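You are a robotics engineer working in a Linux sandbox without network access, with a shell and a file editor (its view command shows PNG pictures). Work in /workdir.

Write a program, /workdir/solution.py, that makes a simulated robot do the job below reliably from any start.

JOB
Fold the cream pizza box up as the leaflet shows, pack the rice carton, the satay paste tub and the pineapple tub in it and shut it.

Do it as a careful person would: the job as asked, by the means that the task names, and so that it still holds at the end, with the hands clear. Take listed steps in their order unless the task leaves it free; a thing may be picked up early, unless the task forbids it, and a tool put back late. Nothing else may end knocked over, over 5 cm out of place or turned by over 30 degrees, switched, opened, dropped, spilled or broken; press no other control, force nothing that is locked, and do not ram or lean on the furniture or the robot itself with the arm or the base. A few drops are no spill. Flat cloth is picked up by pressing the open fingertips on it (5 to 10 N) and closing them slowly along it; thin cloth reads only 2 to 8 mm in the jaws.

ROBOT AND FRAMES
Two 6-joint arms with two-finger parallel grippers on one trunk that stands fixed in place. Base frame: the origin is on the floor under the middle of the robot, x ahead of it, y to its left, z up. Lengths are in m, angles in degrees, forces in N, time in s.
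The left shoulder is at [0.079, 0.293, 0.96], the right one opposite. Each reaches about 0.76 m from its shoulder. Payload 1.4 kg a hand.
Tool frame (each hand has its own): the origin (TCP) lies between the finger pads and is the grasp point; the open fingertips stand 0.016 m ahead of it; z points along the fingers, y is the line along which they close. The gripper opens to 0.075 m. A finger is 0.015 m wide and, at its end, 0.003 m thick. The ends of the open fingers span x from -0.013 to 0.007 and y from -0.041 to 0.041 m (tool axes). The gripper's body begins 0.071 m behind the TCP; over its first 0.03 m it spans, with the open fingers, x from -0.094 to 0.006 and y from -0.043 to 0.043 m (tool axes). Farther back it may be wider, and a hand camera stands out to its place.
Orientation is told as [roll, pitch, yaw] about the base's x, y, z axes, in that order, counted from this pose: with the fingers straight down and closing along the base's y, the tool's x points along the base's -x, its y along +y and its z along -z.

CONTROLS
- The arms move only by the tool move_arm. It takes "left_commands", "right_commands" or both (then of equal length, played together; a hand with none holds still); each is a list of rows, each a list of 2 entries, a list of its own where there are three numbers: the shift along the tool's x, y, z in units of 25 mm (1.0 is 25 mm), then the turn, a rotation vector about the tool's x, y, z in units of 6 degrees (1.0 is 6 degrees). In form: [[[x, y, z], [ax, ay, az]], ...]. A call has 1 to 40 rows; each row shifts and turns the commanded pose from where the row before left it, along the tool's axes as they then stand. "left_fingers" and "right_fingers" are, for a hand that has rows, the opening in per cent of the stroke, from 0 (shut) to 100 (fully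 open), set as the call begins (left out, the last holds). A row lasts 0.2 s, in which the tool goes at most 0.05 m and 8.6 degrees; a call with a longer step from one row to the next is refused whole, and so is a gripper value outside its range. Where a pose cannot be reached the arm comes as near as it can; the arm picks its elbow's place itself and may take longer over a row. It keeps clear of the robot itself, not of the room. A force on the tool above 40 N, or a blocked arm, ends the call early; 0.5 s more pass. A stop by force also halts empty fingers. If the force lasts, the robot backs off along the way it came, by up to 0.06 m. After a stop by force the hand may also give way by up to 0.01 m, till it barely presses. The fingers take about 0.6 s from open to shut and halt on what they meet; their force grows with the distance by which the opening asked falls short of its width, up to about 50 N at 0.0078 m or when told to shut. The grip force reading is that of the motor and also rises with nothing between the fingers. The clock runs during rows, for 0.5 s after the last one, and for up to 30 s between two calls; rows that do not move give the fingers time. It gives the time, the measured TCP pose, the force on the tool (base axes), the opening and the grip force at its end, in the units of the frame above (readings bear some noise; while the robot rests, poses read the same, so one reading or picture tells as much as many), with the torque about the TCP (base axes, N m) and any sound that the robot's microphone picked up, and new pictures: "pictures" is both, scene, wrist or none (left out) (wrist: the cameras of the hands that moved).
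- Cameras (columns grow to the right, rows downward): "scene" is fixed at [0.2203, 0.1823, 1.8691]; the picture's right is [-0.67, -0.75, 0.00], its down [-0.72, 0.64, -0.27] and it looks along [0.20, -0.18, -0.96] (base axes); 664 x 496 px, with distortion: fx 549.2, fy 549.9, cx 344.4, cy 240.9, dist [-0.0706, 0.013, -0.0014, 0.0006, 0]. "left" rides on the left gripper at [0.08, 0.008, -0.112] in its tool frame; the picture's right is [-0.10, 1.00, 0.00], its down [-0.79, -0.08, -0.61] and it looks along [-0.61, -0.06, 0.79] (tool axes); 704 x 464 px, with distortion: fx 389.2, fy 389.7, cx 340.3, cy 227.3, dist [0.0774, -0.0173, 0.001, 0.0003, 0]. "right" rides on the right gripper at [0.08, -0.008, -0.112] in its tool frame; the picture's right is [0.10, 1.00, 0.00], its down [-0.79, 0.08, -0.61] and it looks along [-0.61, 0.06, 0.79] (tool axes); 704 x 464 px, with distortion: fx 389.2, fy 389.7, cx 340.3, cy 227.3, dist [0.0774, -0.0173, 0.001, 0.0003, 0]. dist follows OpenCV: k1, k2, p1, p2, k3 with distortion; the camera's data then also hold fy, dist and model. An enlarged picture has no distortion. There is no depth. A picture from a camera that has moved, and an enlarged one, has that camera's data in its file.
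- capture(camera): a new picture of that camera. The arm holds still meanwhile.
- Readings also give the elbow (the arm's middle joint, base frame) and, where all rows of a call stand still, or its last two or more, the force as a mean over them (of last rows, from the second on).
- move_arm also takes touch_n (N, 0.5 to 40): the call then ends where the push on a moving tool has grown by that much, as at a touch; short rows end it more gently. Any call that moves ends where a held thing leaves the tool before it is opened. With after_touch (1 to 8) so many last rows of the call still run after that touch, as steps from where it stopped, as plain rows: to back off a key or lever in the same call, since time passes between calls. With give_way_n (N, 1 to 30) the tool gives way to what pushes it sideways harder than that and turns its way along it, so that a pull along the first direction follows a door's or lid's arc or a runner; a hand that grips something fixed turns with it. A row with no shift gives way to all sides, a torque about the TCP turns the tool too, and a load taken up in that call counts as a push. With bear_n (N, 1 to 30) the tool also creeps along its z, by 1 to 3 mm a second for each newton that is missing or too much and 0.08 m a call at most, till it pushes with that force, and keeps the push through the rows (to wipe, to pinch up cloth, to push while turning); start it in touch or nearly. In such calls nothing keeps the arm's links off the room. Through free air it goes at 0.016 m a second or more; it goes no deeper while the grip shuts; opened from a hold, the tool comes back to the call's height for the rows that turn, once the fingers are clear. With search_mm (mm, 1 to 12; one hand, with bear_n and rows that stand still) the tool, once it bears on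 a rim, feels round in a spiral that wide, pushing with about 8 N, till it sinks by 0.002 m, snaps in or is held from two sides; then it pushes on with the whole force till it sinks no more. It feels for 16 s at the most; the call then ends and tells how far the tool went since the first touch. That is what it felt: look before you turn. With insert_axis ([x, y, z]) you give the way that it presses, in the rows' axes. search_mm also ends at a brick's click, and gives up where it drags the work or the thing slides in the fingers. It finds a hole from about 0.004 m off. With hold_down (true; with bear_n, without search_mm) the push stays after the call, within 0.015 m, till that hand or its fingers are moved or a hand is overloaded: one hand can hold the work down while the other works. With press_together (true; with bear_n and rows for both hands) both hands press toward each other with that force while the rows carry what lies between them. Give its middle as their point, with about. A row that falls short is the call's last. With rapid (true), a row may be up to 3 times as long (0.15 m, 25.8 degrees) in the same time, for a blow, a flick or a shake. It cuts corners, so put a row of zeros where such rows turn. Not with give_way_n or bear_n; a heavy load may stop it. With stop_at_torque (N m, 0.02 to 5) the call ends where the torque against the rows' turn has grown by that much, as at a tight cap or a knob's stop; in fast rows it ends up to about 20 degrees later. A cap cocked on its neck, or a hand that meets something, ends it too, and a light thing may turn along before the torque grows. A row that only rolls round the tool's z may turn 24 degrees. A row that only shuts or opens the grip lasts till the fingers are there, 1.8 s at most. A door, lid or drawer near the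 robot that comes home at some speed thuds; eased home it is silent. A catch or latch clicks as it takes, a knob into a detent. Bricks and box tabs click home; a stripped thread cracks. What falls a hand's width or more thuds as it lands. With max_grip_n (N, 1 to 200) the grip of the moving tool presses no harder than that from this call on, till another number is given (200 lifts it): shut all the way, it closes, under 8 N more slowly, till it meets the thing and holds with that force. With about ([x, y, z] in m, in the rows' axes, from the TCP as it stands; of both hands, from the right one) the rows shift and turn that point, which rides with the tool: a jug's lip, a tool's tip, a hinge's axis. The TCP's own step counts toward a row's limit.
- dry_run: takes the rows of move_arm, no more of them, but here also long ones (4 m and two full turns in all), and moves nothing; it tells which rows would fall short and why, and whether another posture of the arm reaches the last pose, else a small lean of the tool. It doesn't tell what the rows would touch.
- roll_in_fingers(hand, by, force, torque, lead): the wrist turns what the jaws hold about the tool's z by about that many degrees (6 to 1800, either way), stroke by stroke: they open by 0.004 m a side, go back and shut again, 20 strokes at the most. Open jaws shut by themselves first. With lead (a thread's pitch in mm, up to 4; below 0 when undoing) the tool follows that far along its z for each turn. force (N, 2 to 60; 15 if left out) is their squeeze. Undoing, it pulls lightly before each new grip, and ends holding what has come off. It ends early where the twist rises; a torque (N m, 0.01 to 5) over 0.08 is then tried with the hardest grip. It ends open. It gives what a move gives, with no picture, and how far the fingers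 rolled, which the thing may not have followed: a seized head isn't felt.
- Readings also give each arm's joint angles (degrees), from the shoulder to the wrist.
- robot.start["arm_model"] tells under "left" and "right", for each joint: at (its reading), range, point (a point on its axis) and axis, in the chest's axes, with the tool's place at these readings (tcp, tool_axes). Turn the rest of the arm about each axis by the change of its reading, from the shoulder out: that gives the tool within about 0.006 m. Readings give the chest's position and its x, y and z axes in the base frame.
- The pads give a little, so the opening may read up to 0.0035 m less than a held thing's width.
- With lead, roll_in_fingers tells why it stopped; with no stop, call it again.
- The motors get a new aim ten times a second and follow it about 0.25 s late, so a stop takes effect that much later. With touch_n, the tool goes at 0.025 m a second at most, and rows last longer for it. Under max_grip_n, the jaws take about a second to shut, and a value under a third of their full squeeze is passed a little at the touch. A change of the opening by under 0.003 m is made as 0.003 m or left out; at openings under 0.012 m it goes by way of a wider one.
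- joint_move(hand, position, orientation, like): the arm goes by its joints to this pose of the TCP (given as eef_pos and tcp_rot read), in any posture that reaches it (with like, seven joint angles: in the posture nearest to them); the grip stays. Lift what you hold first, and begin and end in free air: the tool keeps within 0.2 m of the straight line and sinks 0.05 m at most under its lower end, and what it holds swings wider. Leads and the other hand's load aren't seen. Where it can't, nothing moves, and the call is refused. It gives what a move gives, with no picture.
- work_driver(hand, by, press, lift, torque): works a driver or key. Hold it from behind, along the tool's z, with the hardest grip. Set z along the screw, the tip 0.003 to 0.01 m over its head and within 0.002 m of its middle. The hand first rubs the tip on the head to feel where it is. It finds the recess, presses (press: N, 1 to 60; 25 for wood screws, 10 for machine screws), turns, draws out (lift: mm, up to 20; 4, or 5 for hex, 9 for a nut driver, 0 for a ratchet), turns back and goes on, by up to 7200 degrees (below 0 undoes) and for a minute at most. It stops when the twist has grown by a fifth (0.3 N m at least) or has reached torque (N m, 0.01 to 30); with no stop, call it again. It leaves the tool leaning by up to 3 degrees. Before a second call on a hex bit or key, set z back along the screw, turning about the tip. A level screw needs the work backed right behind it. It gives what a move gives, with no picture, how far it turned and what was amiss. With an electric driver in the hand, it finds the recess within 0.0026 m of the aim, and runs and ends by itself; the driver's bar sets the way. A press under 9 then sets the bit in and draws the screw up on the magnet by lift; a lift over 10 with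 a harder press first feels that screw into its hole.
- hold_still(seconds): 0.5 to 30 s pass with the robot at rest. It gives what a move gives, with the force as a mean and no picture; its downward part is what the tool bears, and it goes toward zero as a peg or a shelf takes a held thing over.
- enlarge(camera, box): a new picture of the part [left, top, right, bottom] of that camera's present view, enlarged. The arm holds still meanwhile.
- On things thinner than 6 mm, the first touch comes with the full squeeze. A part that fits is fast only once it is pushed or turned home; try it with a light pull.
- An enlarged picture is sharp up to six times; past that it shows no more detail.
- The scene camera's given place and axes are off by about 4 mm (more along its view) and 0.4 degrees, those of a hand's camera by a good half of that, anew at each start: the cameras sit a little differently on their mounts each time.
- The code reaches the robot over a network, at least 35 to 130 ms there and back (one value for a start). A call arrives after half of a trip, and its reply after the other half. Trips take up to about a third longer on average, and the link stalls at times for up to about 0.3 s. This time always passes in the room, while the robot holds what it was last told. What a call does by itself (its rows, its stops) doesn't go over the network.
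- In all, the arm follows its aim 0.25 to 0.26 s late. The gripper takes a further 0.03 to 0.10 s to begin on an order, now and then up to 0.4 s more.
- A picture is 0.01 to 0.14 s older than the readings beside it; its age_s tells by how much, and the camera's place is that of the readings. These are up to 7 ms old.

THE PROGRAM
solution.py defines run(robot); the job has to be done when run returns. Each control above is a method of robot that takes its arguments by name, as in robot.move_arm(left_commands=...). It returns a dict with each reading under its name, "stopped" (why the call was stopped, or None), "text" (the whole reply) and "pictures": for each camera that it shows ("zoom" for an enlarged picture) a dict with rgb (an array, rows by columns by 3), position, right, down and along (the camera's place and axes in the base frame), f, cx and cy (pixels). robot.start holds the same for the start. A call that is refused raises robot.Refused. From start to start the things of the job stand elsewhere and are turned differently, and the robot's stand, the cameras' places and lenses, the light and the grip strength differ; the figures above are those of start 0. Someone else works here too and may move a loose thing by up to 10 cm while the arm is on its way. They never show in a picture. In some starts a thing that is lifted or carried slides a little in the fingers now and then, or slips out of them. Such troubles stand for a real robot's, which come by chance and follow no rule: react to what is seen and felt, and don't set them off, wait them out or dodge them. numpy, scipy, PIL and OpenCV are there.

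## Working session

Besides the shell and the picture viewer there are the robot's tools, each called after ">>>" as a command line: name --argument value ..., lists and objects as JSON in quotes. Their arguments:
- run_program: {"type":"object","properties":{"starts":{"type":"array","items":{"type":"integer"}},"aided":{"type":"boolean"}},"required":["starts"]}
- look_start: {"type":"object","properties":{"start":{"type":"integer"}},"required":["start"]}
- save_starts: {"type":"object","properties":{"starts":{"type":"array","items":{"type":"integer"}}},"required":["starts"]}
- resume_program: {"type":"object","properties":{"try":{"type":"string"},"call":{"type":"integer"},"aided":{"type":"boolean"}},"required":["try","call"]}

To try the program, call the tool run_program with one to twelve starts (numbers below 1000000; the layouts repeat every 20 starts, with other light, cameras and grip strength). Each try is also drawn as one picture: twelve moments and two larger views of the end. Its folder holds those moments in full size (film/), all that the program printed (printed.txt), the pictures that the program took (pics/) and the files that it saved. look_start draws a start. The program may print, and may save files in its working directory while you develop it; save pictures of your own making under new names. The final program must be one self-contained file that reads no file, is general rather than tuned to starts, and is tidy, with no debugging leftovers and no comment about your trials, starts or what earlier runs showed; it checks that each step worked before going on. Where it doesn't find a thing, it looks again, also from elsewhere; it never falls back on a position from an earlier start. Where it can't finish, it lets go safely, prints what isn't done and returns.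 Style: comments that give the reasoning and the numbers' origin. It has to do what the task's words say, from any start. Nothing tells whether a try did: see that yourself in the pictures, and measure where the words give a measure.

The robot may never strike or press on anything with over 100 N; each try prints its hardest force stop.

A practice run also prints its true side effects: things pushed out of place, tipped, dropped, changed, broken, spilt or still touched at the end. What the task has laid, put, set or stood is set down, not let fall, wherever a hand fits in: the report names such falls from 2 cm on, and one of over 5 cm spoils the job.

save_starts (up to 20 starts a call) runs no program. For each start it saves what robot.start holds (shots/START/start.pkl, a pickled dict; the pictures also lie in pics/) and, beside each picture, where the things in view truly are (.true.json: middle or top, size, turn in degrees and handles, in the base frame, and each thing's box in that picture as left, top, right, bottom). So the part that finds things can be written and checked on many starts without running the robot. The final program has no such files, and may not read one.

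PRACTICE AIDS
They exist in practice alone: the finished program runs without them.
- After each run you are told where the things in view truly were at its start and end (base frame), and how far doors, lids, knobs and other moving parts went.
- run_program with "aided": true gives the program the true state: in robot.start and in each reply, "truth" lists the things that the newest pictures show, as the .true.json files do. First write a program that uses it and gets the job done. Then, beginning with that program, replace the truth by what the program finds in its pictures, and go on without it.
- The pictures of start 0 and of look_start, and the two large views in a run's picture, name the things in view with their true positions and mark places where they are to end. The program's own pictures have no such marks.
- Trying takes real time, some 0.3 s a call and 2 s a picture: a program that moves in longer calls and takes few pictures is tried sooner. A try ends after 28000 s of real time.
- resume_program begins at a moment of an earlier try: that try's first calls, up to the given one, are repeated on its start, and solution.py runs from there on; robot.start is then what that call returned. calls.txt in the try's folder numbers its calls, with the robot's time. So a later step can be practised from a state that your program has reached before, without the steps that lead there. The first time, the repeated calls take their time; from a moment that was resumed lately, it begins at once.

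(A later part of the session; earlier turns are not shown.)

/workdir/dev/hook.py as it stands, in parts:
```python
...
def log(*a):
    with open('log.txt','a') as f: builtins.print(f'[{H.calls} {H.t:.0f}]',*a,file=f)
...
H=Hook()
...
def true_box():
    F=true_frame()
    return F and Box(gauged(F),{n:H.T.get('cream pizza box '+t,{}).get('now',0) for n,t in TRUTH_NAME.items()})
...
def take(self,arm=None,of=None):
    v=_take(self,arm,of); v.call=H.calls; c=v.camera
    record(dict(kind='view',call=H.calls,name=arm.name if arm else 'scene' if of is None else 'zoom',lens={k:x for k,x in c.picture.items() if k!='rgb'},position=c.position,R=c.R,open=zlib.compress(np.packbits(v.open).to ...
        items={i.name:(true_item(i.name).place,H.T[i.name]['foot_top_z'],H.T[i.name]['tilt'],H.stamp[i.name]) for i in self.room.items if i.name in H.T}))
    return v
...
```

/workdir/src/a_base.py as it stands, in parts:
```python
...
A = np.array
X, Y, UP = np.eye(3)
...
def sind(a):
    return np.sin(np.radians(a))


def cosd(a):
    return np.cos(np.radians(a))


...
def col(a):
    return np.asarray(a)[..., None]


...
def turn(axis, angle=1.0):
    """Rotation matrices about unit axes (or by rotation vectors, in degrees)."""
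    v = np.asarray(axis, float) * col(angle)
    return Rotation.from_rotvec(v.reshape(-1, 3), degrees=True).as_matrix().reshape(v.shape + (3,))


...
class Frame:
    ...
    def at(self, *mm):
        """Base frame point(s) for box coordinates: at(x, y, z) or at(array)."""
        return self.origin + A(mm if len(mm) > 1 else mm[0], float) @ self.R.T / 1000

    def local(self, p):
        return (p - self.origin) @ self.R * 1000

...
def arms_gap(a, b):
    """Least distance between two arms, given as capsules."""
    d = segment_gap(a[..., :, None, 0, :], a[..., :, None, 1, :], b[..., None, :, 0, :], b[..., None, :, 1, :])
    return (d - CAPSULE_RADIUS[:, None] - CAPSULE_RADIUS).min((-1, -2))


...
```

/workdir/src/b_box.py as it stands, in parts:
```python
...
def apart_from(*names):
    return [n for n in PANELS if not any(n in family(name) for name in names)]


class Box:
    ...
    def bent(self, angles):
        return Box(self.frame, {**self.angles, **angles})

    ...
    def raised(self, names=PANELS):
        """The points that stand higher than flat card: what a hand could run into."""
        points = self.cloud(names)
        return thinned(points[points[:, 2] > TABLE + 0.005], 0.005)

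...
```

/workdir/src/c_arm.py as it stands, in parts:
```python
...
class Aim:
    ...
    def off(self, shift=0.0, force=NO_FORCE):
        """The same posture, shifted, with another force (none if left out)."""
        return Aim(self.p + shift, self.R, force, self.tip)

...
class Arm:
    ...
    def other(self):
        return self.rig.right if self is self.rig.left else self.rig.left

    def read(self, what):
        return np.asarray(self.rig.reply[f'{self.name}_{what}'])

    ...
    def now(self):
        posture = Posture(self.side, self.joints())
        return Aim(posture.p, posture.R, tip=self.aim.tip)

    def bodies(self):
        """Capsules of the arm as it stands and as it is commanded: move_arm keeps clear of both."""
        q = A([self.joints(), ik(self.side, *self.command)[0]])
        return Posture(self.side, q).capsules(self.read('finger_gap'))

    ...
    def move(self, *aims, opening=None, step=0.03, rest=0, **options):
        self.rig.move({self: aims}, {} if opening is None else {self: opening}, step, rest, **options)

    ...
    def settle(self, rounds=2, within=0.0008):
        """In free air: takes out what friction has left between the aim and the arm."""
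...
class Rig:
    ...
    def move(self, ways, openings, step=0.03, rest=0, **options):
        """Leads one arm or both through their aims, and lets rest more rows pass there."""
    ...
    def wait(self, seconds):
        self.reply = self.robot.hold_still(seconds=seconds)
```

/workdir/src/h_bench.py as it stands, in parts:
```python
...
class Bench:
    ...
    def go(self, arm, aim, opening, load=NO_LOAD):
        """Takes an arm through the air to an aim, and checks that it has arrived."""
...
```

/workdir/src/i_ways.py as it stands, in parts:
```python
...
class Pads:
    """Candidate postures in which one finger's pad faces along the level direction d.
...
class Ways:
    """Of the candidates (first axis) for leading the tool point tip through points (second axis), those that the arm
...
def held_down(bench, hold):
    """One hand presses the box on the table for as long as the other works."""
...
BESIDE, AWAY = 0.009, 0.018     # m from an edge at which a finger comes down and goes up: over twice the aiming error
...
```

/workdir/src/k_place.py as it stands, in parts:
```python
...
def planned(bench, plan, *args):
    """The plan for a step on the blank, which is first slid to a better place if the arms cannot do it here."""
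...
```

```bash
cd /workdir; dev/lg 069 | cut -c1-230
```

```text
===== 069_start0

[402 597] lift_front  -> 413,159,-8 F3 s-82 fe-88 be-89 s+75 fe+87 be+92
[424 641] lift_front  -> 413,160,-7 F20
[446 680] lift_front  -> 413,160,-7 F43
[469 722] roll_front
[471 726] . play l aim [-35. 20. 33.] now [-31. 20. 34.] F [1. 1. 0.] [0.413 0.16 -7.296 0.] F43 s-82 fe-88 be-89 s+75 fe+87 be+92
[475 727] . play l aim [-35. 20. 11.] now [-32. 21. 12.] F [-1. 1. 1.] [0.413 0.16 -7.296 0.] F43 s-82 fe-88 be-89 s+75 fe+87 be+92
[479 731] . play l aim [-35. 20. 3.] now [-37. 21. 4.] F [-0. 0. 7.] [0.413 0.16 -7.296 0.] F43 s-82 fe-88 be-89 s+75 fe+87 be+92
[481 732] . play l aim [-35. 20. 3.] now [-37. 21. 3.] F [-0. 2. 16.] [0.413 0.16 -7.296 0.] F43 s-82 fe-88 be-89 s+75 fe+87 be+92
[483 735] . play r aim [-9. -185. 50.] now [-7. -183. 55.] F [1. 2. 0.] [0.413 0.16 -7.296 0.] F43 s-82 fe-88 be-89 s+75 fe+87 be+92
[485 736] . play r aim [-10. -165. 50.] now [-8. -165. 54.] F [-1. -1. 1.] [0.413 0.16 -7.296 0.] F43 s-82 fe-88 be-89 s+75 fe+87 be+92
[489 739] . play r aim [-10. -139. 73.] now [-6. -123. 82.] F [-2. -3. 1.] [0.413 0.16 -7.296 0.] F68 T2 I2 s-82 fe-88 be-89 s+75 fe+87 be+92
[491 740] . play r aim [-10. -139. 73.] now [-5. -128. 81.] F [1. 1. 1.] [0.413 0.16 -7.296 0.] F66 T2 I2 s-82 fe-88 be-89 s+75 fe+87 be+92
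[493 741] . play r aim [-10. -110. 85.] now [-7. -106. 86.] F [-1. -2. 1.] [0.413 0.16 -7.296 0.] F78 T3 I2 s-82 fe-88 be-89 s+75 fe+87 be+92
[495 742] . play r aim [-10. -110. 85.] now [-7. -106. 87.] F [2. 2. 2.] [0.413 0.16 -7.296 0.] F78 T3 I3 s-82 fe-88 be-89 s+75 fe+87 be+92
[497 743] . play r aim [-10. -86. 86.] now [-11. -90. 84.] F [-2. -3. 0.] [0.413 0.16 -7.296 0.] F87 T4 I4 s-82 fe-89 be-89 s+75 fe+89 be+92
[499 744] . play r aim [-10. -86. 86.] now [-11. -88. 85.] F [2. 2. 2.] [0.413 0.16 -7.296 0.] F88 T4 I4 s-82 fe-89 be-89 s+75 fe+89 be+92
[501 745] . play r aim [-10. -71. 81.] now [-11. -70. 81.] F [0. 0. 3.] [0.413 0.16 -7.296 0.] F94 T14 I11 s-81 fe-118 be-89 s+75 fe+103 be+92
[503 747] . play r aim [-10. -60. 69.] now [-12. -61. 69.] F [-1. -2. 5.] [0.413 0.16 -7.296 0.] F94 T35 I12 s-80 fe-121 be-89 s+75 fe+106 be+92
[505 748] . play r aim [-10. -53. 61.] now [-11. -55. 57.] F [1. 1. 5.] [0.413 0.16 -7.296 0.] F94 T60 I13 s-80 fe-117 be-89 s+80 fe+115 be+92
[507 748] . play r aim [-10. -53. 61.] now [-12. -55. 57.] F [-1. -3. 4.] [0.413 0.16 -7.296 0.] F94 T60 I13 s-80 fe-116 be-89 s+80 fe+115 be+92
[509 750] . play r aim [-10. -61. 58.] now [-11. -62. 56.] F [-1. -1. 6.] [0.413 0.16 -7.296 0.] F90 T64 I12 s-80 fe-111 be-89 s+80 fe+111 be+92
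[511 751] . play r aim [-10. -58. 48.] now [-12. -60. 45.] F [0. 2. 8.] [0.413 0.16 -7.296 0.] F91 T83 I12 s-90 fe-109 be-89 s+90 fe+113 be+92
[513 752] . play r aim [-10. -58. 48.] now [-11. -60. 44.] F [-1. 2. 7.] [0.413 0.16 -7.465 0.] F91 T86 I12 s-91 fe-108 be-89 s+92 fe+112 be+92
[515 753] . play r aim [-10. -57. 37.] now [-11. -59. 43.] F [-1. 3. 12.] [0.413 0.16 -7.465 0.] F91 T87 I12 s-91 fe-107 be-89 s+92 fe+112 be+92
[517 754] . play r aim [-10. -57. 37.] now [-11. -59. 43.] F [-2. -0. 14.] [0.413 0.16 -7.465 0.] F91 T87 I12 s-91 fe-107 be-89 s+92 fe+112 be+92
[519 755] . play r aim [-10. -57. 29.] now [-10. -59. 42.] F [-5. -3. 17.] [0.413 0.16 -7.465 0.] F91 T87 I12 s-91 fe-107 be-89 s+92 fe+111 be+92
[521 756] . play r aim [-10. -57. 29.] now [-11. -59. 42.] F [-3. -3. 16.] [0.413 0.16 -7.465 0.] F91 T87 I12 s-91 fe-107 be-89 s+92 fe+111 be+92
[523 757] . play r aim [-10. -58. 20.] now [-10. -58. 42.] F [-5. -3. 18.] [0.413 0.16 -7.465 0.] F91 T87 I12 s-91 fe-107 be-89 s+92 fe+111 be+92
[525 758] . play r aim [-10. -58. 20.] now [-10. -58. 42.] F [-4. -3. 16.] [0.413 0.16 -7.465 0.] F91 T87 I12 s-91 fe-107 be-89 s+92 fe+111 be+92
[527 759] . play r aim [-10. -59. 14.] now [-10. -58. 42.] F [-5. -4. 18.] [0.413 0.16 -7.296 0.] F91 T87 I12 s-91 fe-107 be-89 s+92 fe+110 be+92
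[529 760] . play r aim [-10. -59. 14.] now [-10. -58. 42.] F [-4. -2. 17.] [0.413 0.16 -7.296 0.] F91 T87 I12 s-91 fe-107 be-89 s+92 fe+110 be+92
[531 761] . play r aim [-10. -59. 21.] now [-10. -56. 43.] F [-3. -3. 14.] [0.413 0.16 -7.296 0.] F91 T87 I13 s-90 fe-102 be-89 s+92 fe+109 be+92
[533 763] . play r aim [-5. -76. 22.] now [-4. -74. 46.] F [-2. -4. 8.] [0.413 0.16 -7.296 0.] F91 T87 I13 s-90 fe-102 be-89 s+92 fe+109 be+92
[535 764] . play r aim [-5. -82. 22.] now [-1. -77. 51.] F [-1. 0. 7.] [0.413 0.16 -7.127 0.] F91 T85 I3 s-88 fe-96 be-89 s+88 fe+100 be+92
[537 768] . play r aim [-5. -82. 22.] now [-4. -76. 45.] F [-1. -1. 21.] [0.413 0.16 -7.127 0.] F91 T95 I3 L-2 s-91 fe-96 be-89 s+91 fe+99 be+92
[539 770] . play r aim [-5. -82. 22.] now [-4. -76. 45.] F [-2. -2. 20.] [0.413 0.16 -7.127 0.] F91 T97 I3 L-2 s-91 fe-96 be-89 s+92 fe+99 be+92
[541 772] . play r aim [-5. -82. 22.] now [-4. -76. 45.] F [-1. -1. 20.] [0.413 0.16 -7.127 0.] F91 T97 I3 L-2 s-91 fe-96 be-89 s+92 fe+99 be+92
[543 774] . play r aim [-5. -82. 22.] now [-4. -76. 45.] F [-2. -3. 22.] [0.413 0.16 -7.127 0.] F91 T97 I3 L-2 s-91 fe-96 be-89 s+92 fe+99 be+92
[545 776] . play r aim [-5. -82. 22.] now [-4. -76. 45.] F [-2. -2. 22.] [0.413 0.16 -7.127 0.] F91 T97 I3 L-2 s-91 fe-96 be-89 s+92 fe+99 be+92
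[547 778] . play r aim [-5. -82. 22.] now [-7. -78. 41.] F [-1. -1. 26.] [0.413 0.16 -7.127 0.] F91 T97 I4 L-2 s-91 fe-96 be-89 s+92 fe+98 be+92
[549 780] . play r aim [-5. -82. 22.] now [-7. -78. 41.] F [-2. -1. 26.] [0.413 0.16 -7.127 0.] F91 T97 I4 L-2 s-91 fe-96 be-89 s+92 fe+98 be+92
[551 782] . play r aim [-5. -82. 22.] now [-7. -78. 41.] F [-2. -2. 27.] [0.413 0.16 -7.127 0.] F91 T97 I4 L-2 s-91 fe-96 be-89 s+92 fe+98 be+92
[553 784] . play r aim [-5. -82. 22.] now [-7. -78. 41.] F [-2. -1. 27.] [0.413 0.16 -7.127 0.] F91 T98 I4 L-2 s-91 fe-96 be-89 s+92 fe+98 be+92
[555 786] . play r aim [-5. -82. 22.] now [-7. -78. 41.] F [-2. -1. 27.] [0.413 0.16 -7.127 0.] F91 T98 I4 L-2 s-91 fe-96 be-89 s+92 fe+98 be+92
[557 788] . play r aim [-5. -82. 22.] now [-7. -78. 41.] F [-2. -1. 26.] [0.413 0.16 -7.127 0.] F91 T98 I4 L-2 s-91 fe-96 be-89 s+92 fe+98 be+92
[559 792] . play r aim [-5. -82. 22.] now [3. -65. 51.] F [-2. 0. 6.] [0.413 0.16 -6.958 0.] F88 T89 I3 L-2 s-89 fe-89 be-89 s+89 fe+89 be+92
[561 794] . play r aim [-5. -82. 72.] now [-3. -83. 74.] F [1. 4. 0.] [0.413 0.16 -6.958 0.] F72 T71 I3 L-2 s-86 fe-88 be-89 s+81 fe+87 be+92
[563 796] . play l aim [-35. 20. 33.] now [-38. 19. 29.] F [-1. -1. 0.] [0.413 0.16 -7.148 0.] F72 T71 I3 L-2 s-86 fe-88 be-89 s+81 fe+87 be+92
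[565 800] . play r aim [-18. -248. 175.] now [-17. -246. 181.] F [2. 2. -0.] [0.422 0.184 -5.941 0.] F53 T57 I2 s-86 fe-88 be-89 s+81 fe+87 be+92
[568 803] . play l aim [-82. 34. 122.] now [-80. 34. 122.] F [-0. 0. 0.] [0.422 0.184 -5.941 0.] F53 T57 I2 s-86 fe-88 be-89 s+81 fe+87 be+92  -> 422,184,-6 F53 s-86 s+81 T57
[570 803] roll_front
[572 809] . play l aim [0. 20. 33.] now [1. 21. 35.] F [-3. -1. 1.] [0.422 0.184 -5.941 0.] F53 T57 I2 s-86 fe-88 be-89 s+81 fe+87 be+92
[576 810] . play l aim [0. 20. 11.] now [3. 20. 13.] F [1. 0. 1.] [0.422 0.184 -5.941 0.] F53 T57 I2 s-86 fe-88 be-89 s+81 fe+87 be+92
[579 813] . play l aim [0. 20. 3.] now [-0. 21. 5.] F [1. 0. 7.] [0.422 0.184 -5.941 0.] F53 T57 I2 s-86 fe-88 be-89 s+81 fe+87 be+92
[581 814] . play l aim [0. 20. 3.] now [-1. 21. 3.] F [-1. 0. 15.] [0.422 0.184 -5.941 0.] F53 T57 I2 s-86 fe-88 be-89 s+81 fe+87 be+92
[583 817] . play r aim [-40. -185. 50.] now [-39. -185. 51.] F [-0. -1. -1.] [0.422 0.184 -5.941 0.] F53 T57 I2 s-86 fe-88 be-89 s+81 fe+87 be+92
[585 818] . play r aim [-40. -165. 50.] now [-38. -163. 56.] F [-0. -2. -0.] [0.422 0.184 -5.941 0.] F53 T57 I2 s-86 fe-88 be-89 s+81 fe+87 be+92
[589 821] . play r aim [-40. -139. 73.] now [-32. -118. 85.] F [0. -1. -0.] [0.422 0.184 -5.941 0.] F53 T57 I2 s-86 fe-88 be-89 s+81 fe+87 be+92
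[591 822] . play r aim [-40. -139. 73.] now [-39. -129. 79.] F [1. 2. 1.] [0.422 0.184 -5.941 0.] F53 T57 I2 s-86 fe-88 be-89 s+81 fe+87 be+92
[593 824] . play r aim [-40. -110. 85.] now [-41. -105. 84.] F [-1. -3. -0.] [0.422 0.184 -5.941 0.] F53 T57 I2 s-86 fe-88 be-89 s+81 fe+87 be+92
[595 825] . play r aim [-40. -110. 85.] now [-40. -108. 84.] F [-0. -1. -0.] [0.422 0.184 -5.941 0.] F53 T57 I2 s-86 fe-88 be-89 s+81 fe+87 be+92
[597 826] . play r aim [-40. -86. 86.] now [-40. -91. 82.] F [-2. -4. -1.] [0.422 0.184 -5.941 0.] F59 T59 I2 s-86 fe-88 be-89 s+81 fe+87 be+92
[599 827] . play r aim [-40. -86. 86.] now [-41. -88. 83.] F [-1. -2. 0.] [0.422 0.184 -5.941 0.] F60 T59 I2 s-86 fe-88 be-89 s+81 fe+87 be+92
[601 828] . play r aim [-40. -71. 81.] now [-41. -61. 78.] F [1. 3. 0.] [0.422 0.184 -5.941 0.] F76 T66 I2 s-86 fe-88 be-89 s+81 fe+87 be+92
[603 829] . play r aim [-40. -71. 81.] now [-41. -61. 78.] F [0. 0. 0.] [0.422 0.184 -5.941 0.] F76 T66 I2 s-86 fe-88 be-89 s+81 fe+87 be+92
[605 830] . play r aim [-40. -60. 69.] now [-43. -55. 62.] F [-2. -3. 3.] [0.422 0.184 -5.941 0.] F76 T82 I6 s-86 fe-88 be-89 s+84 fe+92 be+92
[607 831] . play r aim [-40. -60. 69.] now [-43. -55. 62.] F [-0. -1. 1.] [0.422 0.184 -5.941 0.] F76 T82 I6 s-86 fe-88 be-89 s+84 fe+92 be+92
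[609 832] . play r aim [-40. -53. 61.] now [-43. -53. 53.] F [1. 1. 3.] [0.422 0.184 -5.941 0.] F76 T90 I9 s-88 fe-89 be-89 s+88 fe+94 be+92
[611 833] . play r aim [-40. -53. 61.] now [-43. -53. 53.] F [-0. 1. 3.] [0.422 0.184 -5.941 0.] F76 T90 I9 s-88 fe-89 be-89 s+88 fe+94 be+92
[613 834] . play r aim [-40. -61. 58.] now [-44. -66. 49.] F [-0. -0. 3.] [0.422 0.184 -5.941 0.] F72 T97 I10 s-90 fe-89 be-89 s+90 fe+90 be+92
[615 835] . play r aim [-40. -61. 58.] now [-44. -66. 49.] F [1. 2. 4.] [0.422 0.184 -5.941 0.] F71 T97 I10 s-90 fe-88 be-89 s+90 fe+90 be+92
[617 836] . play r aim [-40. -58. 48.] now [-44. -66. 48.] F [-1. 1. 8.] [0.422 0.184 -5.941 0.] F71 T96 I11 s-90 fe-89 be-89 s+90 fe+90 be+92
[619 837] . play r aim [-40. -58. 48.] now [-43. -65. 48.] F [-3. -1. 9.] [0.422 0.184 -5.941 0.] F72 T95 I13 s-90 fe-89 be-89 s+90 fe+90 be+92
[621 838] . play r aim [-40. -57. 37.] now [-44. -64. 45.] F [-2. -1. 16.] [0.422 0.184 -5.941 0.] F72 T89 I22 s-90 fe-90 be-89 s+90 fe+90 be+92
[623 839] . play r aim [-40. -57. 37.] now [-44. -64. 45.] F [-2. 0. 14.] [0.422 0.184 -5.941 0.] F72 T89 I22 s-90 fe-90 be-89 s+90 fe+91 be+92
[625 840] . play r aim [-40. -57. 29.] now [-44. -64. 45.] F [-5. -4. 14.] [0.422 0.184 -5.941 0.] F72 T89 I22 s-90 fe-91 be-89 s+90 fe+91 be+92
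[627 841] . play r aim [-40. -57. 29.] now [-44. -64. 45.] F [-2. -1. 14.] [0.422 0.184 -5.941 0.] F73 T89 I22 s-90 fe-91 be-89 s+90 fe+91 be+92
[629 842] . play r aim [-40. -58. 20.] now [-43. -63. 46.] F [-2. 1. 16.] [0.422 0.184 -5.772 0.] F73 T89 I22 s-90 fe-91 be-89 s+90 fe+91 be+92
[631 843] . play r aim [-40. -58. 20.] now [-43. -63. 45.] F [-3. -1. 16.] [0.422 0.184 -5.772 0.] F73 T89 I22 s-90 fe-91 be-89 s+90 fe+91 be+92
[633 844] . play r aim [-40. -59. 14.] now [-43. -63. 45.] F [-3. -1. 18.] [0.422 0.184 -5.772 0.] F73 T89 I22 s-90 fe-91 be-89 s+90 fe+91 be+92
[635 845] . play r aim [-40. -59. 14.] now [-43. -63. 45.] F [-4. -1. 17.] [0.422 0.184 -5.772 0.] F73 T89 I21 s-90 fe-91 be-89 s+90 fe+91 be+92
[637 846] . play r aim [-40. -58. 21.] now [-44. -64. 46.] F [-3. -2. 16.] [0.422 0.184 -5.772 0.] F77 T93 I14 s-90 fe-91 be-89 s+90 fe+92 be+92
[639 848] . play r aim [-35. -76. 22.] now [-37. -79. 50.] F [-4. -3. 8.] [0.422 0.184 -5.772 0.] F79 T92 I12 s-90 fe-92 be-89 s+90 fe+93 be+92
[641 849] . play r aim [-35. -82. 22.] now [-36. -79. 51.] F [-2. -1. 7.] [0.422 0.184 -5.772 0.] F91 T83 I10 s-88 fe-94 be-89 s+88 fe+96 be+92
[643 853] . play r aim [-35. -82. 22.] now [-39. -79. 47.] F [-2. -0. 22.] [0.422 0.184 -5.772 0.] F91 T90 I10 s-89 fe-94 be-89 s+90 fe+96 be+92
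[645 855] . play r aim [-35. -82. 22.] now [-39. -79. 47.] F [-2. -1. 21.] [0.422 0.184 -5.772 0.] F91 T92 I10 s-90 fe-94 be-89 s+90 fe+96 be+92
[647 857] . play r aim [-35. -82. 22.] now [-39. -79. 46.] F [-2. -2. 22.] [0.422 0.184 -5.772 0.] F91 T92 I10 s-90 fe-94 be-89 s+90 fe+96 be+92
[649 859] . play r aim [-35. -82. 22.] now [-39. -79. 46.] F [-2. -1. 23.] [0.422 0.184 -5.772 0.] F91 T93 I10 s-90 fe-94 be-89 s+90 fe+96 be+92
[651 861] . play r aim [-35. -82. 22.] now [-39. -79. 46.] F [-3. -1. 23.] [0.422 0.184 -5.772 0.] F91 T94 I10 s-90 fe-94 be-89 s+91 fe+96 be+92
[653 863] . play r aim [-35. -82. 22.] now [-42. -81. 42.] F [-1. -1. 28.] [0.422 0.184 -5.772 0.] F91 T95 I10 s-90 fe-94 be-89 s+91 fe+96 be+92
[655 865] . play r aim [-35. -82. 22.] now [-42. -81. 42.] F [-1. -0. 27.] [0.422 0.184 -5.772 0.] F91 T95 I10 s-90 fe-94 be-89 s+91 fe+95 be+92
[657 867] . play r aim [-35. -82. 22.] now [-42. -81. 42.] F [-2. 0. 27.] [0.422 0.184 -5.755 0.] F91 T96 I10 s-90 fe-94 be-89 s+91 fe+95 be+92
[659 869] . play r aim [-35. -82. 22.] now [-42. -81. 42.] F [-2. -0. 27.] [0.422 0.184 -5.738 0.] F91 T96 I10 s-90 fe-94 be-89 s+91 fe+95 be+92
[661 871] . play r aim [-35. -82. 22.] now [-42. -81. 42.] F [-1. -0. 27.] [0.422 0.184 -5.738 0.] F91 T96 I10 s-90 fe-94 be-89 s+91 fe+95 be+92
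[663 873] . play r aim [-35. -82. 22.] now [-42. -81. 42.] F [-2. -1. 28.] [0.422 0.184 -5.738 0.] F91 T96 I10 s-90 fe-94 be-89 s+91 fe+95 be+92
[665 877] . play r aim [-35. -82. 22.] now [-36. -73. 51.] F [-3. -2. 8.] [0.422 0.184 -5.738 0.] F80 T91 I9 s-89 fe-89 be-89 s+89 fe+89 be+92
[667 878] . play r aim [-35. -82. 72.] now [-37. -82. 71.] F [2. 3. 1.] [0.422 0.184 -5.738 0.] F73 T70 I11 s-86 fe-88 be-89 s+81 fe+87 be+92
[669 880] . play l aim [-1. 20. 33.] now [-4. 19. 27.] F [1. -1. -0.] [0.423 0.184 -5.755 0.] F72 T70 I11 s-86 fe-88 be-89 s+81 fe+87 be+92
[671 883] . play r aim [-33. -189. 140.] now [-31. -186. 145.] F [1. 0. 0.] [0.432 0.219 -9.031 0.] F53 T57 I10 s-86 fe-88 be-89 s+81 fe+87 be+92
[674 887] . play l aim [-137. 13. 113.] now [-137. 14. 110.] F [1. 1. -0.] [0.432 0.219 -9.031 0.] F53 T57 I10 s-86 fe-88 be-89 s+81 fe+87 be+92  -> 432,219,-9 I10
[676 887] roll_front
[678 891] . play l aim [-35. 20. 33.] now [-34. 20. 34.] F [-0. 0. -1.] [0.432 0.219 -9.031 0.] F53 T57 I10 s-86 fe-88 be-89 s+81 fe+87 be+92
[682 892] . play l aim [-35. 20. 11.] now [-31. 20. 12.] F [1. -1. 0.] [0.432 0.219 -9.031 0.] F53 T57 I10 s-86 fe-88 be-89 s+81 fe+87 be+92
[686 896] . play l aim [-35. 20. 3.] now [-35. 21. 4.] F [3. 0. 7.] [0.432 0.219 -9.031 0.] F53 T57 I10 s-86 fe-88 be-89 s+81 fe+87 be+92
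[688 897] . play l aim [-35. 20. 3.] now [-35. 20. 2.] F [2. 2. 14.] [0.432 0.219 -9.031 0.] F53 T57 I10 s-86 fe-88 be-89 s+81 fe+87 be+92
[690 899] . play r aim [-40. -185. 50.] now [-39. -184. 53.] F [1. 1. 1.] [0.432 0.219 -9.031 0.] F53 T57 I10 s-86 fe-88 be-89 s+81 fe+87 be+92
[692 900] . play r aim [-40. -165. 50.] now [-38. -163. 56.] F [-1. -2. 1.] [0.432 0.219 -9.031 0.] F53 T57 I10 s-86 fe-88 be-89 s+81 fe+87 be+92
[696 904] . play r aim [-40. -139. 73.] now [-34. -117. 89.] F [-1. -3. -1.] [0.432 0.219 -9.031 0.] F53 T57 I10 s-86 fe-88 be-89 s+81 fe+87 be+92
[698 904] . play r aim [-40. -139. 73.] now [-39. -129. 79.] F [-0. 1. 0.] [0.432 0.219 -9.031 0.] F53 T57 I10 s-86 fe-88 be-89 s+81 fe+87 be+92
< truncated lines 112-138 >
...1 T87 I9 s-89 fe-96 be-89 s+89 fe+98 be+92
[754 940] . play r aim [-35. -80. 20.] now [-40. -80. 46.] F [-2. -2. 21.] [0.432 0.219 -8.862 0.] F91 T88 I9 s-89 fe-96 be-89 s+90 fe+98 be+92
[756 942] . play r aim [-35. -80. 20.] now [-39. -80. 46.] F [-3. -2. 21.] [0.432 0.219 -8.862 0.] F91 T89 I9 s-90 fe-96 be-89 s+90 fe+98 be+92
[758 944] . play r aim [-35. -80. 20.] now [-39. -80. 46.] F [-2. -3. 22.] [0.432 0.219 -8.862 0.] F91 T90 I9 s-90 fe-96 be-89 s+90 fe+98 be+92
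[760 946] . play r aim [-35. -80. 20.] now [-42. -83. 39.] F [-3. -1. 26.] [0.432 0.219 -8.862 0.] F91 T92 I9 s-90 fe-96 be-89 s+90 fe+97 be+92
[762 948] . play r aim [-35. -80. 20.] now [-42. -83. 39.] F [-2. -2. 26.] [0.432 0.219 -8.862 0.] F91 T93 I9 s-90 fe-96 be-89 s+91 fe+97 be+92
[764 950] . play r aim [-35. -80. 20.] now [-42. -83. 39.] F [-2. -1. 26.] [0.432 0.219 -8.862 0.] F91 T96 I9 s-91 fe-95 be-89 s+91 fe+97 be+92
[766 952] . play r aim [-35. -80. 20.] now [-42. -83. 39.] F [-2. -1. 27.] [0.432 0.219 -8.862 0.] F91 T97 I9 s-91 fe-95 be-89 s+91 fe+96 be+92
[768 954] . play r aim [-35. -80. 20.] now [-42. -83. 39.] F [-3. -1. 27.] [0.432 0.219 -8.862 0.] F91 T97 I9 s-91 fe-95 be-89 s+91 fe+96 be+92
[770 956] . play r aim [-35. -80. 20.] now [-42. -83. 39.] F [-3. -3. 27.] [0.432 0.219 -8.862 0.] F91 T97 I9 s-91 fe-95 be-89 s+91 fe+96 be+92
[772 960] . play r aim [-35. -80. 20.] now [-35. -65. 53.] F [-2. -0. 8.] [0.432 0.219 -8.836 0.] F91 T83 I9 s-89 fe-91 be-89 s+89 fe+91 be+92
[774 962] . play r aim [-35. -80. 70.] now [-38. -81. 68.] F [-1. -2. -0.] [0.432 0.219 -8.836 0.] F72 T71 I12 s-86 fe-88 be-89 s+81 fe+87 be+92
[776 963] . play l aim [-35. 20. 33.] now [-37. 19. 28.] F [-0. 0. -1.] [0.432 0.219 -8.668 0.] F72 T71 I12 s-86 fe-88 be-89 s+81 fe+87 be+92
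[778 967] . play r aim [64. -193. 133.] now [65. -192. 137.] F [4. 1. -0.] [0.446 0.249 -10.068 0.] F53 T57 I11 s-86 fe-88 be-89 s+81 fe+87 be+92
[781 972] . play l aim [-48. 65. 123.] now [-46. 66. 123.] F [0. 1. 0.] [0.446 0.249 -10.068 0.] F53 T57 I11 s-86 fe-88 be-89 s+81 fe+87 be+92  -> 446,249,-10
[783 972] roll_front
[783 972] slide [0.4 0.092 -4. 0.]
[785 982] . play l aim [-45. 45. 33.] now [-41. 46. 35.] F [0. 0. 1.] [0.446 0.249 -10.068 0.] F53 T57 I11 s-86 fe-88 be-89 s+81 fe+87 be+92
[789 983] . play l aim [-45. 45. 11.] now [-41. 46. 13.] F [-1. 0. 0.] [0.446 0.249 -10.068 0.] F53 T57 I11 s-86 fe-88 be-89 s+81 fe+87 be+92
[792 986] . play l aim [-45. 45. 3.] now [-46. 46. 3.] F [1. 0. 9.] [0.446 0.249 -10.068 0.] F53 T57 I11 s-86 fe-88 be-89 s+81 fe+87 be+92
[794 990] . play l aim [-47. 27. 3.] now [-45. 30. 3.] F [1. 2. 6.] [0.406 0.112 -7.296 0.] F49 T57 I11 s-86 fe-87 be-88 s+81 fe+86 be+91
[796 990] . play l aim [-47. 24. -1.] now [-45. 29. 3.] F [-1. 3. 11.] [0.406 0.112 -7.487 0.] F49 T57 I11 s-86 fe-87 be-88 s+81 fe+86 be+91
[798 991] . play l aim [-47. 26. -1.] now [-46. 29. 3.] F [-0. 4. 12.] [0.406 0.111 -7.296 0.] F49 T57 I11 s-86 fe-87 be-88 s+81 fe+86 be+91
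[800 992] . play l aim [-47. 26. -1.] now [-46. 29. 3.] F [-1. 5. 15.] [0.406 0.111 -7.296 0.] F49 T57 I11 s-86 fe-87 be-88 s+81 fe+86 be+91
[802 995] . play l aim [-47. 29. 33.] now [-50. 34. 26.] F [-0. -1. -1.] [0.406 0.11 -7.317 0.] F49 T57 I11 s-86 fe-87 be-88 s+81 fe+86 be+91
[804 996] . play r aim [70. -79. 159.] now [70. -76. 159.] F [3. 0. -1.] [0.406 0.11 -7.317 0.] F49 T57 I11 s-86 fe-87 be-88 s+81 fe+86 be+91
[807 999] . play l aim [-109. 16. 136.] now [-108. 18. 133.] F [1. 0. -0.] [0.406 0.11 -7.317 0.] F49 T57 I11 s-86 fe-87 be-88 s+81 fe+86 be+91  -> 406,110,-7 F49
[809 999] slide [0.4 0.092 -4. 0.]
[811 1002] . play l aim [-45. 45. 33.] now [-44. 44. 34.] F [-2. 0. 1.] [0.406 0.11 -7.317 0.] F49 T57 I11 s-86 fe-87 be-88 s+81 fe+86 be+91
[815 1003] . play l aim [-45. 45. 11.] now [-43. 45. 11.] F [1. -1. 0.] [0.406 0.11 -7.317 0.] F49 T57 I11 s-86 fe-87 be-88 s+81 fe+86 be+91
[818 1006] . play l aim [-45. 45. 3.] now [-44. 45. 3.] F [0. -1. 8.] [0.406 0.11 -7.317 0.] F49 T57 I11 s-86 fe-87 be-88 s+81 fe+86 be+91
[820 1007] . play l aim [-45. 39. 3.] now [-45. 40. 3.] F [1. 3. 7.] [0.401 0.098 -6.958 0.] F49 T57 I11 s-86 fe-87 be-88 s+81 fe+86 be+91
[822 1008] . play l aim [-46. 38. -1.] now [-45. 40. 3.] F [-0. 3. 10.] [0.401 0.097 -6.789 0.] F49 T57 I11 s-86 fe-87 be-88 s+81 fe+86 be+91
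[824 1009] . play l aim [-46. 38. -1.] now [-45. 40. 3.] F [-0. 5. 12.] [0.401 0.097 -6.958 0.] F49 T57 I11 s-86 fe-87 be-88 s+81 fe+86 be+91
[826 1010] . play l aim [-46. 38. -1.] now [-45. 39. 3.] F [0. 4. 13.] [0.401 0.097 -7.127 0.] F49 T57 I11 s-86 fe-87 be-88 s+81 fe+86 be+91
[828 1012] . play l aim [-46. 40. 33.] now [-47. 45. 27.] F [1. -1. -1.] [0.401 0.097 -7.127 0.] F49 T57 I11 s-86 fe-87 be-88 s+81 fe+86 be+91
[830 1015] . play r aim [-19. -93. 203.] now [-18. -92. 206.] F [2. 1. 0.] [0.401 0.097 -7.127 0.] F49 T57 I11 s-86 fe-87 be-88 s+81 fe+86 be+91
[833 1017] . play l aim [-101. 128. 124.] now [-97. 131. 121.] F [1. -0. 0.] [0.388 0.139 -16.129 0.] F49 T57 I11 s-84 fe-87 be-71 s+81 fe+86 be+91  -> 388,139,-16 be-71
[835 1017] slide [0.4 0.092 -4. 0.]
[837 1020] . play l aim [0. 215. 33.] now [2. 218. 33.] F [-1. -1. 1.] [0.388 0.139 -16.129 0.] F49 T57 I11 s-84 fe-87 be-71 s+81 fe+86 be+91
[839 1024] . play r aim [0. -30. 33.] now [-3. -30. 38.] F [1. 0. 0.] [0.388 0.139 -16.129 0.] F49 T57 I11 s-84 fe-87 be-71 s+81 fe+86 be+91
[843 1026] . play l aim [0. 215. 11.] now [2. 217. 11.] F [-1. 0. 0.] [0.388 0.139 -16.129 0.] F49 T57 I11 s-84 fe-87 be-71 s+81 fe+86 be+91
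[846 1028] . play r aim [0. -30. 11.] now [-0. -27. 19.] F [-0. -0. 1.] [0.388 0.139 -16.129 0.] F49 T57 I11 s-84 fe-87 be-71 s+81 fe+86 be+91
[849 1032] . play l aim [0. 215. 3.] now [2. 216. 3.] F [-0. -0. 7.] r aim [0. -30. 3.] now [-2. -30. 4.] F [-1. -1. 7.] [0.388 0.139 -16.129 0.] F49 T57 I11 s-84 fe-87 be-71 s+81 fe+86 be+91
[851 1034] . play l aim [-10. 210. 3.] now [-8. 209. 3.] F [-0. 3. 7.] r aim [5. -34. 3.] now [4. -36. 4.] F [-1. 6. 8.] [0.397 0.097 -7.487 0.] F49 T57 I11 s-84 fe-87 be-71 s+81 fe+86 be+91
[853 1035] . play l aim [-11. 208. -1.] now [-8. 209. 3.] F [3. 3. 11.] [0.397 0.097 -7.487 0.] F49 T57 I11 s-84 fe-87 be-71 s+81 fe+86 be+91
[855 1036] . play l aim [-11. 209. -1.] now [-9. 209. 3.] F [3. 4. 10.] [0.397 0.096 -7.487 0.] F49 T57 I11 s-84 fe-87 be-71 s+81 fe+86 be+91
[857 1037] . play l aim [-11. 209. -1.] now [-9. 209. 3.] F [3. 3. 10.] [0.397 0.096 -7.487 0.] F49 T57 I11 s-84 fe-87 be-71 s+81 fe+86 be+91
[859 1038] . play r aim [6. -35. -1.] now [4. -36. 3.] F [-4. 4. 11.] [0.397 0.096 -7.465 0.] F49 T57 I11 s-84 fe-87 be-71 s+81 fe+86 be+91
[861 1039] . play r aim [6. -35. -1.] now [4. -36. 3.] F [-4. 3. 12.] [0.397 0.096 -7.465 0.] F49 T57 I11 s-84 fe-87 be-71 s+81 fe+86 be+91
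[863 1040] . play r aim [6. -35. -1.] now [4. -36. 3.] F [-4. 3. 12.] [0.397 0.096 -7.465 0.] F49 T57 I11 s-84 fe-87 be-71 s+81 fe+86 be+91
[865 1042] . play l aim [-10. 211. 33.] now [-11. 211. 29.] F [0. -1. -0.] r aim [5. -33. 33.] now [5. -36. 27.] F [-1. 0. -0.] [0.397 0.096 -7.465 0.] F49 T57 I11 s-84 fe-87 be-71 s+81 fe+86 be+91
[867 1047] . play l aim [-66. 248. 174.] now [-65. 248. 170.] F [-0. 1. -0.] [0.397 0.096 -7.465 0.] F49 T57 I11 s-84 fe-87 be-72 s+81 fe+86 be+91
[870 1050] . play r aim [95. -41. 135.] now [97. -43. 141.] F [-2. -2. -1.] [0.397 0.096 -7.129 0.] F49 T57 I11 s-84 fe-87 be-72 s+81 fe+86 be+91  -> 397,96,-7
[874 1056] . play r aim [-79. -522. 235.] now [-78. -520. 237.] F [1. 0. -1.] [0.397 0.096 -7.129 0.] F49 T57 I11 s-84 fe-87 be-72 s+81 fe+86 be+91
[876 1060] . play l aim [-35. 45. 33.] now [-33. 47. 33.] F [-1. 1. 1.] [0.397 0.096 -7.465 0.] F49 T57 I11 s-84 fe-87 be-72 s+81 fe+86 be+91
[880 1061] . play l aim [-35. 45. 11.] now [-33. 46. 11.] F [1. 0. 2.] [0.397 0.096 -7.465 0.] F49 T57 I11 s-84 fe-87 be-72 s+81 fe+86 be+91
[884 1065] . play l aim [-35. 45. 3.] now [-35. 46. 3.] F [0. 0. 6.] [0.397 0.096 -7.465 0.] F49 T57 I11 s-84 fe-87 be-72 s+81 fe+86 be+91
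[886 1066] . play l aim [-35. 45. 3.] now [-36. 46. 2.] F [-1. 2. 17.] [0.397 0.096 -7.465 0.] F49 T57 I11 s-84 fe-87 be-72 s+81 fe+86 be+91
[888 1069] . play r aim [-10. -185. 50.] now [-10. -185. 55.] F [-2. -2. 0.] [0.397 0.096 -7.465 0.] F49 T57 I11 s-84 fe-87 be-72 s+81 fe+86 be+91
[890 1070] . play r aim [-10. -165. 50.] now [-9. -164. 55.] F [-1. -1. 0.] [0.397 0.096 -7.465 0.] F49 T57 I11 s-84 fe-87 be-72 s+81 fe+86 be+91
[894 1073] . play r aim [-10. -139. 73.] now [-2. -124. 80.] F [2. 2. -0.] [0.397 0.096 -7.465 0.] F49 T57 I11 s-84 fe-87 be-72 s+81 fe+86 be+91
[896 1074] . play r aim [-10. -139. 73.] now [-10. -133. 74.] F [-3. -2. -0.] [0.397 0.096 -7.465 0.] F49 T57 I11 s-84 fe-87 be-72 s+81 fe+86 be+91
[898 1075] . play r aim [-10. -110. 85.] now [-9. -102. 85.] F [-1. -2. -1.] [0.397 0.096 -7.465 0.] F49 T57 I11 s-84 fe-87 be-72 s+81 fe+86 be+91
[900 1076] . play r aim [-10. -110. 85.] now [-9. -106. 85.] F [1. 0. 0.] [0.397 0.096 -7.465 0.] F49 T57 I11 s-84 fe-87 be-72 s+81 fe+86 be+91
[902 1077] . play r aim [-10. -86. 86.] now [-10. -87. 83.] F [-1. -1. -0.] [0.397 0.096 -7.465 0.] F49 T57 I11 s-84 fe-87 be-72 s+81 fe+86 be+91
[904 1078] . play r aim [-10. -86. 86.] now [-10. -86. 85.] F [-0. -1. 0.] [0.397 0.096 -7.465 0.] F49 T57 I11 s-84 fe-87 be-72 s+81 fe+86 be+91
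[906 1079] . play r aim [-10. -71. 81.] now [-8. -63. 77.] F [-1. -1. -1.] [0.397 0.096 -7.465 0.] F49 T57 I11 s-84 fe-87 be-72 s+81 fe+86 be+91
[908 1080] . play r aim [-10. -71. 81.] now [-8. -66. 78.] F [3. 3. 0.] [0.397 0.096 -7.296 0.] F49 T57 I11 s-84 fe-87 be-72 s+81 fe+86 be+91
[910 1082] . play r aim [-10. -60. 69.] now [-11. -69. 61.] F [-0. 0. 0.] [0.397 0.096 -7.296 0.] F49 T58 I11 s-84 fe-87 be-72 s+81 fe+86 be+91
[912 1082] . play r aim [-10. -60. 69.] now [-12. -67. 62.] F [-3. -3. 0.] [0.397 0.096 -7.296 0.] F51 T58 I11 s-84 fe-87 be-72 s+81 fe+86 be+91
[914 1084] . play r aim [-10. -53. 61.] now [-10. -63. 60.] F [-2. -2. 1.] [0.397 0.096 -7.296 0.] F52 T62 I11 s-84 fe-87 be-72 s+81 fe+86 be+91
[916 1084] . play r aim [-10. -53. 61.] now [-10. -58. 60.] F [3. 2. 2.] [0.397 0.096 -7.296 0.] F56 T68 I11 s-84 fe-87 be-72 s+81 fe+86 be+91
[918 1086] . play r aim [-10. -61. 58.] now [-19. -82. 47.] F [-2. -2. -0.] [0.397 0.096 -7.296 0.] F51 T57 I11 s-84 fe-87 be-72 s+81 fe+86 be+91
[920 1087] . play r aim [-10. -61. 58.] now [-13. -72. 52.] F [-3. -3. -1.] [0.397 0.096 -7.296 0.] F52 T57 I11 s-84 fe-87 be-72 s+81 fe+86 be+91
[922 1088] . play r aim [-10. -58. 48.] now [-12. -69. 50.] F [1. 1. 1.] [0.397 0.096 -7.296 0.] F52 T64 I11 s-84 fe-87 be-72 s+81 fe+86 be+91
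[924 1089] . play r aim [-10. -58. 48.] now [-12. -66. 48.] F [-1. -4. 3.] [0.397 0.096 -7.296 0.] F52 T78 I11 s-84 fe-87 be-72 s+81 fe+86 be+91
[926 1090] . play r aim [-10. -57. 37.] now [-12. -68. 42.] F [-3. -7. 7.] [0.397 0.096 -7.296 0.] F46 T93 I13 s-84 fe-87 be-72 s+82 fe+84 be+91
[928 1091] . play r aim [-10. -57. 37.] now [-12. -67. 41.] F [-2. -6. 9.] [0.397 0.096 -7.296 0.] F46 T95 I13 s-84 fe-87 be-72 s+83 fe+86 be+91
[930 1092] . play r aim [-10. -57. 29.] now [-12. -66. 41.] F [2. -3. 11.] [0.397 0.096 -7.296 0.] F46 T96 I13 s-84 fe-87 be-72 s+84 fe+87 be+91
[932 1093] . play r aim [-10. -57. 29.] now [-12. -66. 39.] F [-2. -8. 14.] [0.397 0.096 -7.296 0.] F44 T101 I11 s-86 fe-88 be-72 s+86 fe+89 be+91
[934 1094] . play r aim [-10. -58. 20.] now [-12. -69. 35.] F [-0. -7. 13.] [0.397 0.096 -7.296 0.] F37 T108 I12 s-91 fe-87 be-72 s+91 fe+88 be+91
[936 1095] . play r aim [-10. -58. 20.] now [-12. -77. 21.] F [0. -11. 9.] [0.397 0.096 -7.465 0.] F12 T129 I15 s-90 fe-94 be-72 s+88 fe+94 be+91
[938 1096] . play r aim [-10. -59. 14.] now [-7. -55. 7.] F [1. -6. 8.] [0.397 0.096 -7.487 0.] T155 I24 s-87 fe-111 be-72 s+82 fe+110 be+91
[940 1097] . play r aim [-10. -59. 14.] now [-7. -55. 7.] F [0. -6. 8.] [0.397 0.096 -7.317 0.] T155 I24 s-87 fe-111 be-72 s+82 fe+110 be+91
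[942 1099] . play r aim [-10. -58. 21.] now [-8. -62. 7.] F [1. 1. 1.] [0.397 0.096 -7.317 0.] F4 T154 I25 s-85 fe-113 be-72 s+77 fe+88 be+91
[944 1100] . play r aim [-10. -76. 20.] now [-10. -78. 17.] F [0. -0. -2.] [0.397 0.096 -7.317 0.] F11 T155 I24 s-85 fe-118 be-72 s+74 fe+91 be+91
[946 1102] . play r aim [-10. -82. 20.] now [-10. -80. 23.] F [-1. -1. -0.] [0.397 0.096 -7.317 0.] F12 T155 I23 s-84 fe-118 be-72 s+73 fe+91 be+91
[948 1105] . play r aim [-10. -82. 20.] now [-14. -89. 5.] F [0. 2. 10.] [0.397 0.096 -7.317 0.] F2 T154 I25 s-84 fe-112 be-72 s+72 fe+87 be+91
[950 1107] . play r aim [-10. -82. 20.] now [-14. -89. 5.] F [0. -1. 9.] [0.397 0.096 -7.296 0.] F2 T154 I25 s-84 fe-111 be-72 s+72 fe+87 be+91
[952 1109] . play r aim [-10. -82. 20.] now [-14. -89. 5.] F [0. -0. 8.] [0.397 0.096 -7.296 0.] F2 T154 I25 s-84 fe-111 be-72 s+72 fe+87 be+91
[954 1111] . play r aim [-10. -82. 20.] now [-14. -89. 5.] F [0. -1. 8.] [0.397 0.096 -7.296 0.] F2 T154 I25 s-84 fe-111 be-72 s+72 fe+87 be+91
[956 1113] . play r aim [-10. -82. 20.] now [-14. -89. 5.] F [0. -0. 9.] [0.397 0.096 -7.127 0.] F2 T154 I26 s-84 fe-111 be-72 s+72 fe+87 be+91
[958 1115] . play r aim [-10. -82. 20.] now [-14. -89. 4.] F [0. 1. 15.] [0.397 0.096 -7.127 0.] T154 I26 s-84 fe-110 be-72 s+72 fe+87 be+91
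[960 1117] . play r aim [-10. -82. 20.] now [-14. -89. 4.] F [0. 0. 14.] [0.397 0.096 -7.127 0.] T154 I26 s-84 fe-110 be-72 s+72 fe+87 be+91
[962 1119] . play r aim [-10. -82. 20.] now [-14. -89. 4.] F [0. 0. 15.] [0.397 0.096 -7.127 0.] T154 I26 s-84 fe-110 be-72 s+72 fe+87 be+91
[964 1121] . play r aim [-10. -82. 20.] now [-14. -89. 4.] F [-2. 0. 15.] [0.397 0.096 -7.127 0.] T154 I26 s-84 fe-110 be-72 s+72 fe+87 be+91
[966 1123] . play r aim [-10. -82. 20.] now [-14. -89. 4.] F [-1. 1. 15.] [0.397 0.096 -7.127 0.] T154 I26 s-84 fe-110 be-72 s+72 fe+87 be+91
[968 1125] . play r aim [-10. -82. 20.] now [-14. -89. 4.] F [-0. 0. 14.] [0.397 0.096 -7.127 0.] T154 I26 s-84 fe-110 be-72 s+72 fe+87 be+91
[970 1128] . play r aim [-10. -82. 20.] now [-10. -85. 18.] F [0. 0. -0.] [0.397 0.096 -7.127 0.] F9 T155 I23 s-83 fe-116 be-72 s+71 fe+88 be+91
[972 1129] . play r aim [-10. -82. 70.] now [-8. -83. 70.] F [-1. -1. -2.] [0.397 0.096 -7.127 0.] F9 T155 I23 s-83 fe-116 be-72 s+71 fe+88 be+91
[974 1131] . play l aim [-35. 45. 33.] now [-36. 46. 29.] F [1. -0. -1.] [0.397 0.096 -7.296 0.] F9 T155 I23 s-83 fe-116 be-72 s+71 fe+88 be+91
[976 1134] . play r aim [9. -185. 180.] now [10. -184. 187.] F [-1. 0. -0.] [0.397 0.096 -7.296 0.] F9 T155 I23 s-83 fe-116 be-72 s+71 fe+88 be+91
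[979 1137] . play l aim [0. 105. 124.] now [3. 107. 122.] F [2. 1. -1.] [0.397 0.096 -7.296 0.] F9 T155 I23 s-83 fe-116 be-72 s+71 fe+88 be+91  -> 397,96,-7 F9 s-83 fe-116 s+71 T155 I23
[981 1137] Traceback (most recent call last):    File "solution.py", line 2526, in run
    File "solution.py", line 2370, in fold_tray
    File "solution.py", line 2344, in insist
    raise GiveUp(what)
    <run_path>.GiveUp: locking the front wall

[981 1137] END real 689 cpu 26 mem 184 true [0.397 0.096 -7.296 0.] F9 T155 I23 s-83 fe-116 be-72 s+71 fe+88 be+91
```

```bash
cd /workdir; cat > /tmp/x1.py <<'E'

def lift_front(bench):
    way, hold, sprung = planned(bench, plan_front)
    arm=way.arm; todo=H.__dict__.setdefault('todo',[(18,30,5,-172,0,0),(18,30,7,-172,0,0),(14,30,5,-172,0,0),(14,42,5,-172,0,0),(18,42,5,-172,0,0),(22,30,5,-172,0,0),(10,42,5,-172,0,0),(18,15,5,-172,0,0),(18,30,5,-177,0,0),
       (18,30,5,-172,20,0),(18,30,5,-172,-20,0),(18,0,5,-172,25,0),(18,0,5,-172,-25,0),(10,15,5,-172,30,0),(10,15,5,-172,-30,0),(18,30,5,-172,0,1),(18,30,6.5,-172,0,1),(14,42,7,-172,0,0),(18,30,5,-172,0,0)])
    with held_down(bench, hold):
      while todo:
        tilt,lean,push,y,twist,soft=v=todo.pop(0)
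        out = -bench.box.frame.ex; box=bench.box; frame=box.frame
        angles=A([0,2,4,7,11.,16,18]); g=np.minimum(angles,14); lifted=box.bent({'front':angles,'top':.47*g,'inner':.39*g})
        pads=Pads(-out,.07,(tilt,),(lean,))
        forces = -push * out + (frame.ey * col(sind(angles)) + UP * col(cosd(angles))) * col(np.minimum(3.1,angles / 4))
        if soft: forces=forces+out*col(np.interp(angles,(0,7),(push-3,0)))
        W=Ways(arm, bench.room, turn(UP,twist)@pads.R, pads.tip, lifted.at('inner', (-76.5, y, 1)), forces, 0, 0.07, 0.03 * UP + BESIDE * out,(1, 0.04 * UP + AWAY * out), box.raised(apart_from('front')), 0.014, 0.002)
        ok=[k for k in range(len(W.cost)) if arms_gap(W.bodies[k,0][:,None],arm.other.bodies()).min()>.004]
        if not ok: log(v,'no'); continue
        w=W[ok[0]]; aim=w.aims[0]
        bench.go(arm,w.hover,w.opening); arm.move(aim.off(BESIDE * out + 0.008 * UP)); arm.settle()
        arm.move(aim.off(BESIDE * out), aim.off(BESIDE * out, -2*UP), step=0.003)
        arm.move(aim.off(force=aim.force -2*UP), step=0.004)
        arm.move(*w.aims[1:],step=.008); res=[]
        for k in range(4):
            bench.take(); res.append(round(true_box()['front'],1))
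            if res[-1]<5 or k==3: break
            bench.rig.wait(2)
        log('   .',v,res,frame.local(arm.now().point).round(),(arm.read('ft_force')@frame.R).round(),round(true_box().frame.place[2],1))
        arm.move(w.aims[2].off(),w.aims[1].off(AWAY*out),w.exit,step=.02); bench.take(); bench.box=true_box()
    raise RuntimeError('x')
E
dev/mk cheat=1 from=065_start0:402 extra=/tmp/x1.py
```

```text
2561 lines
```

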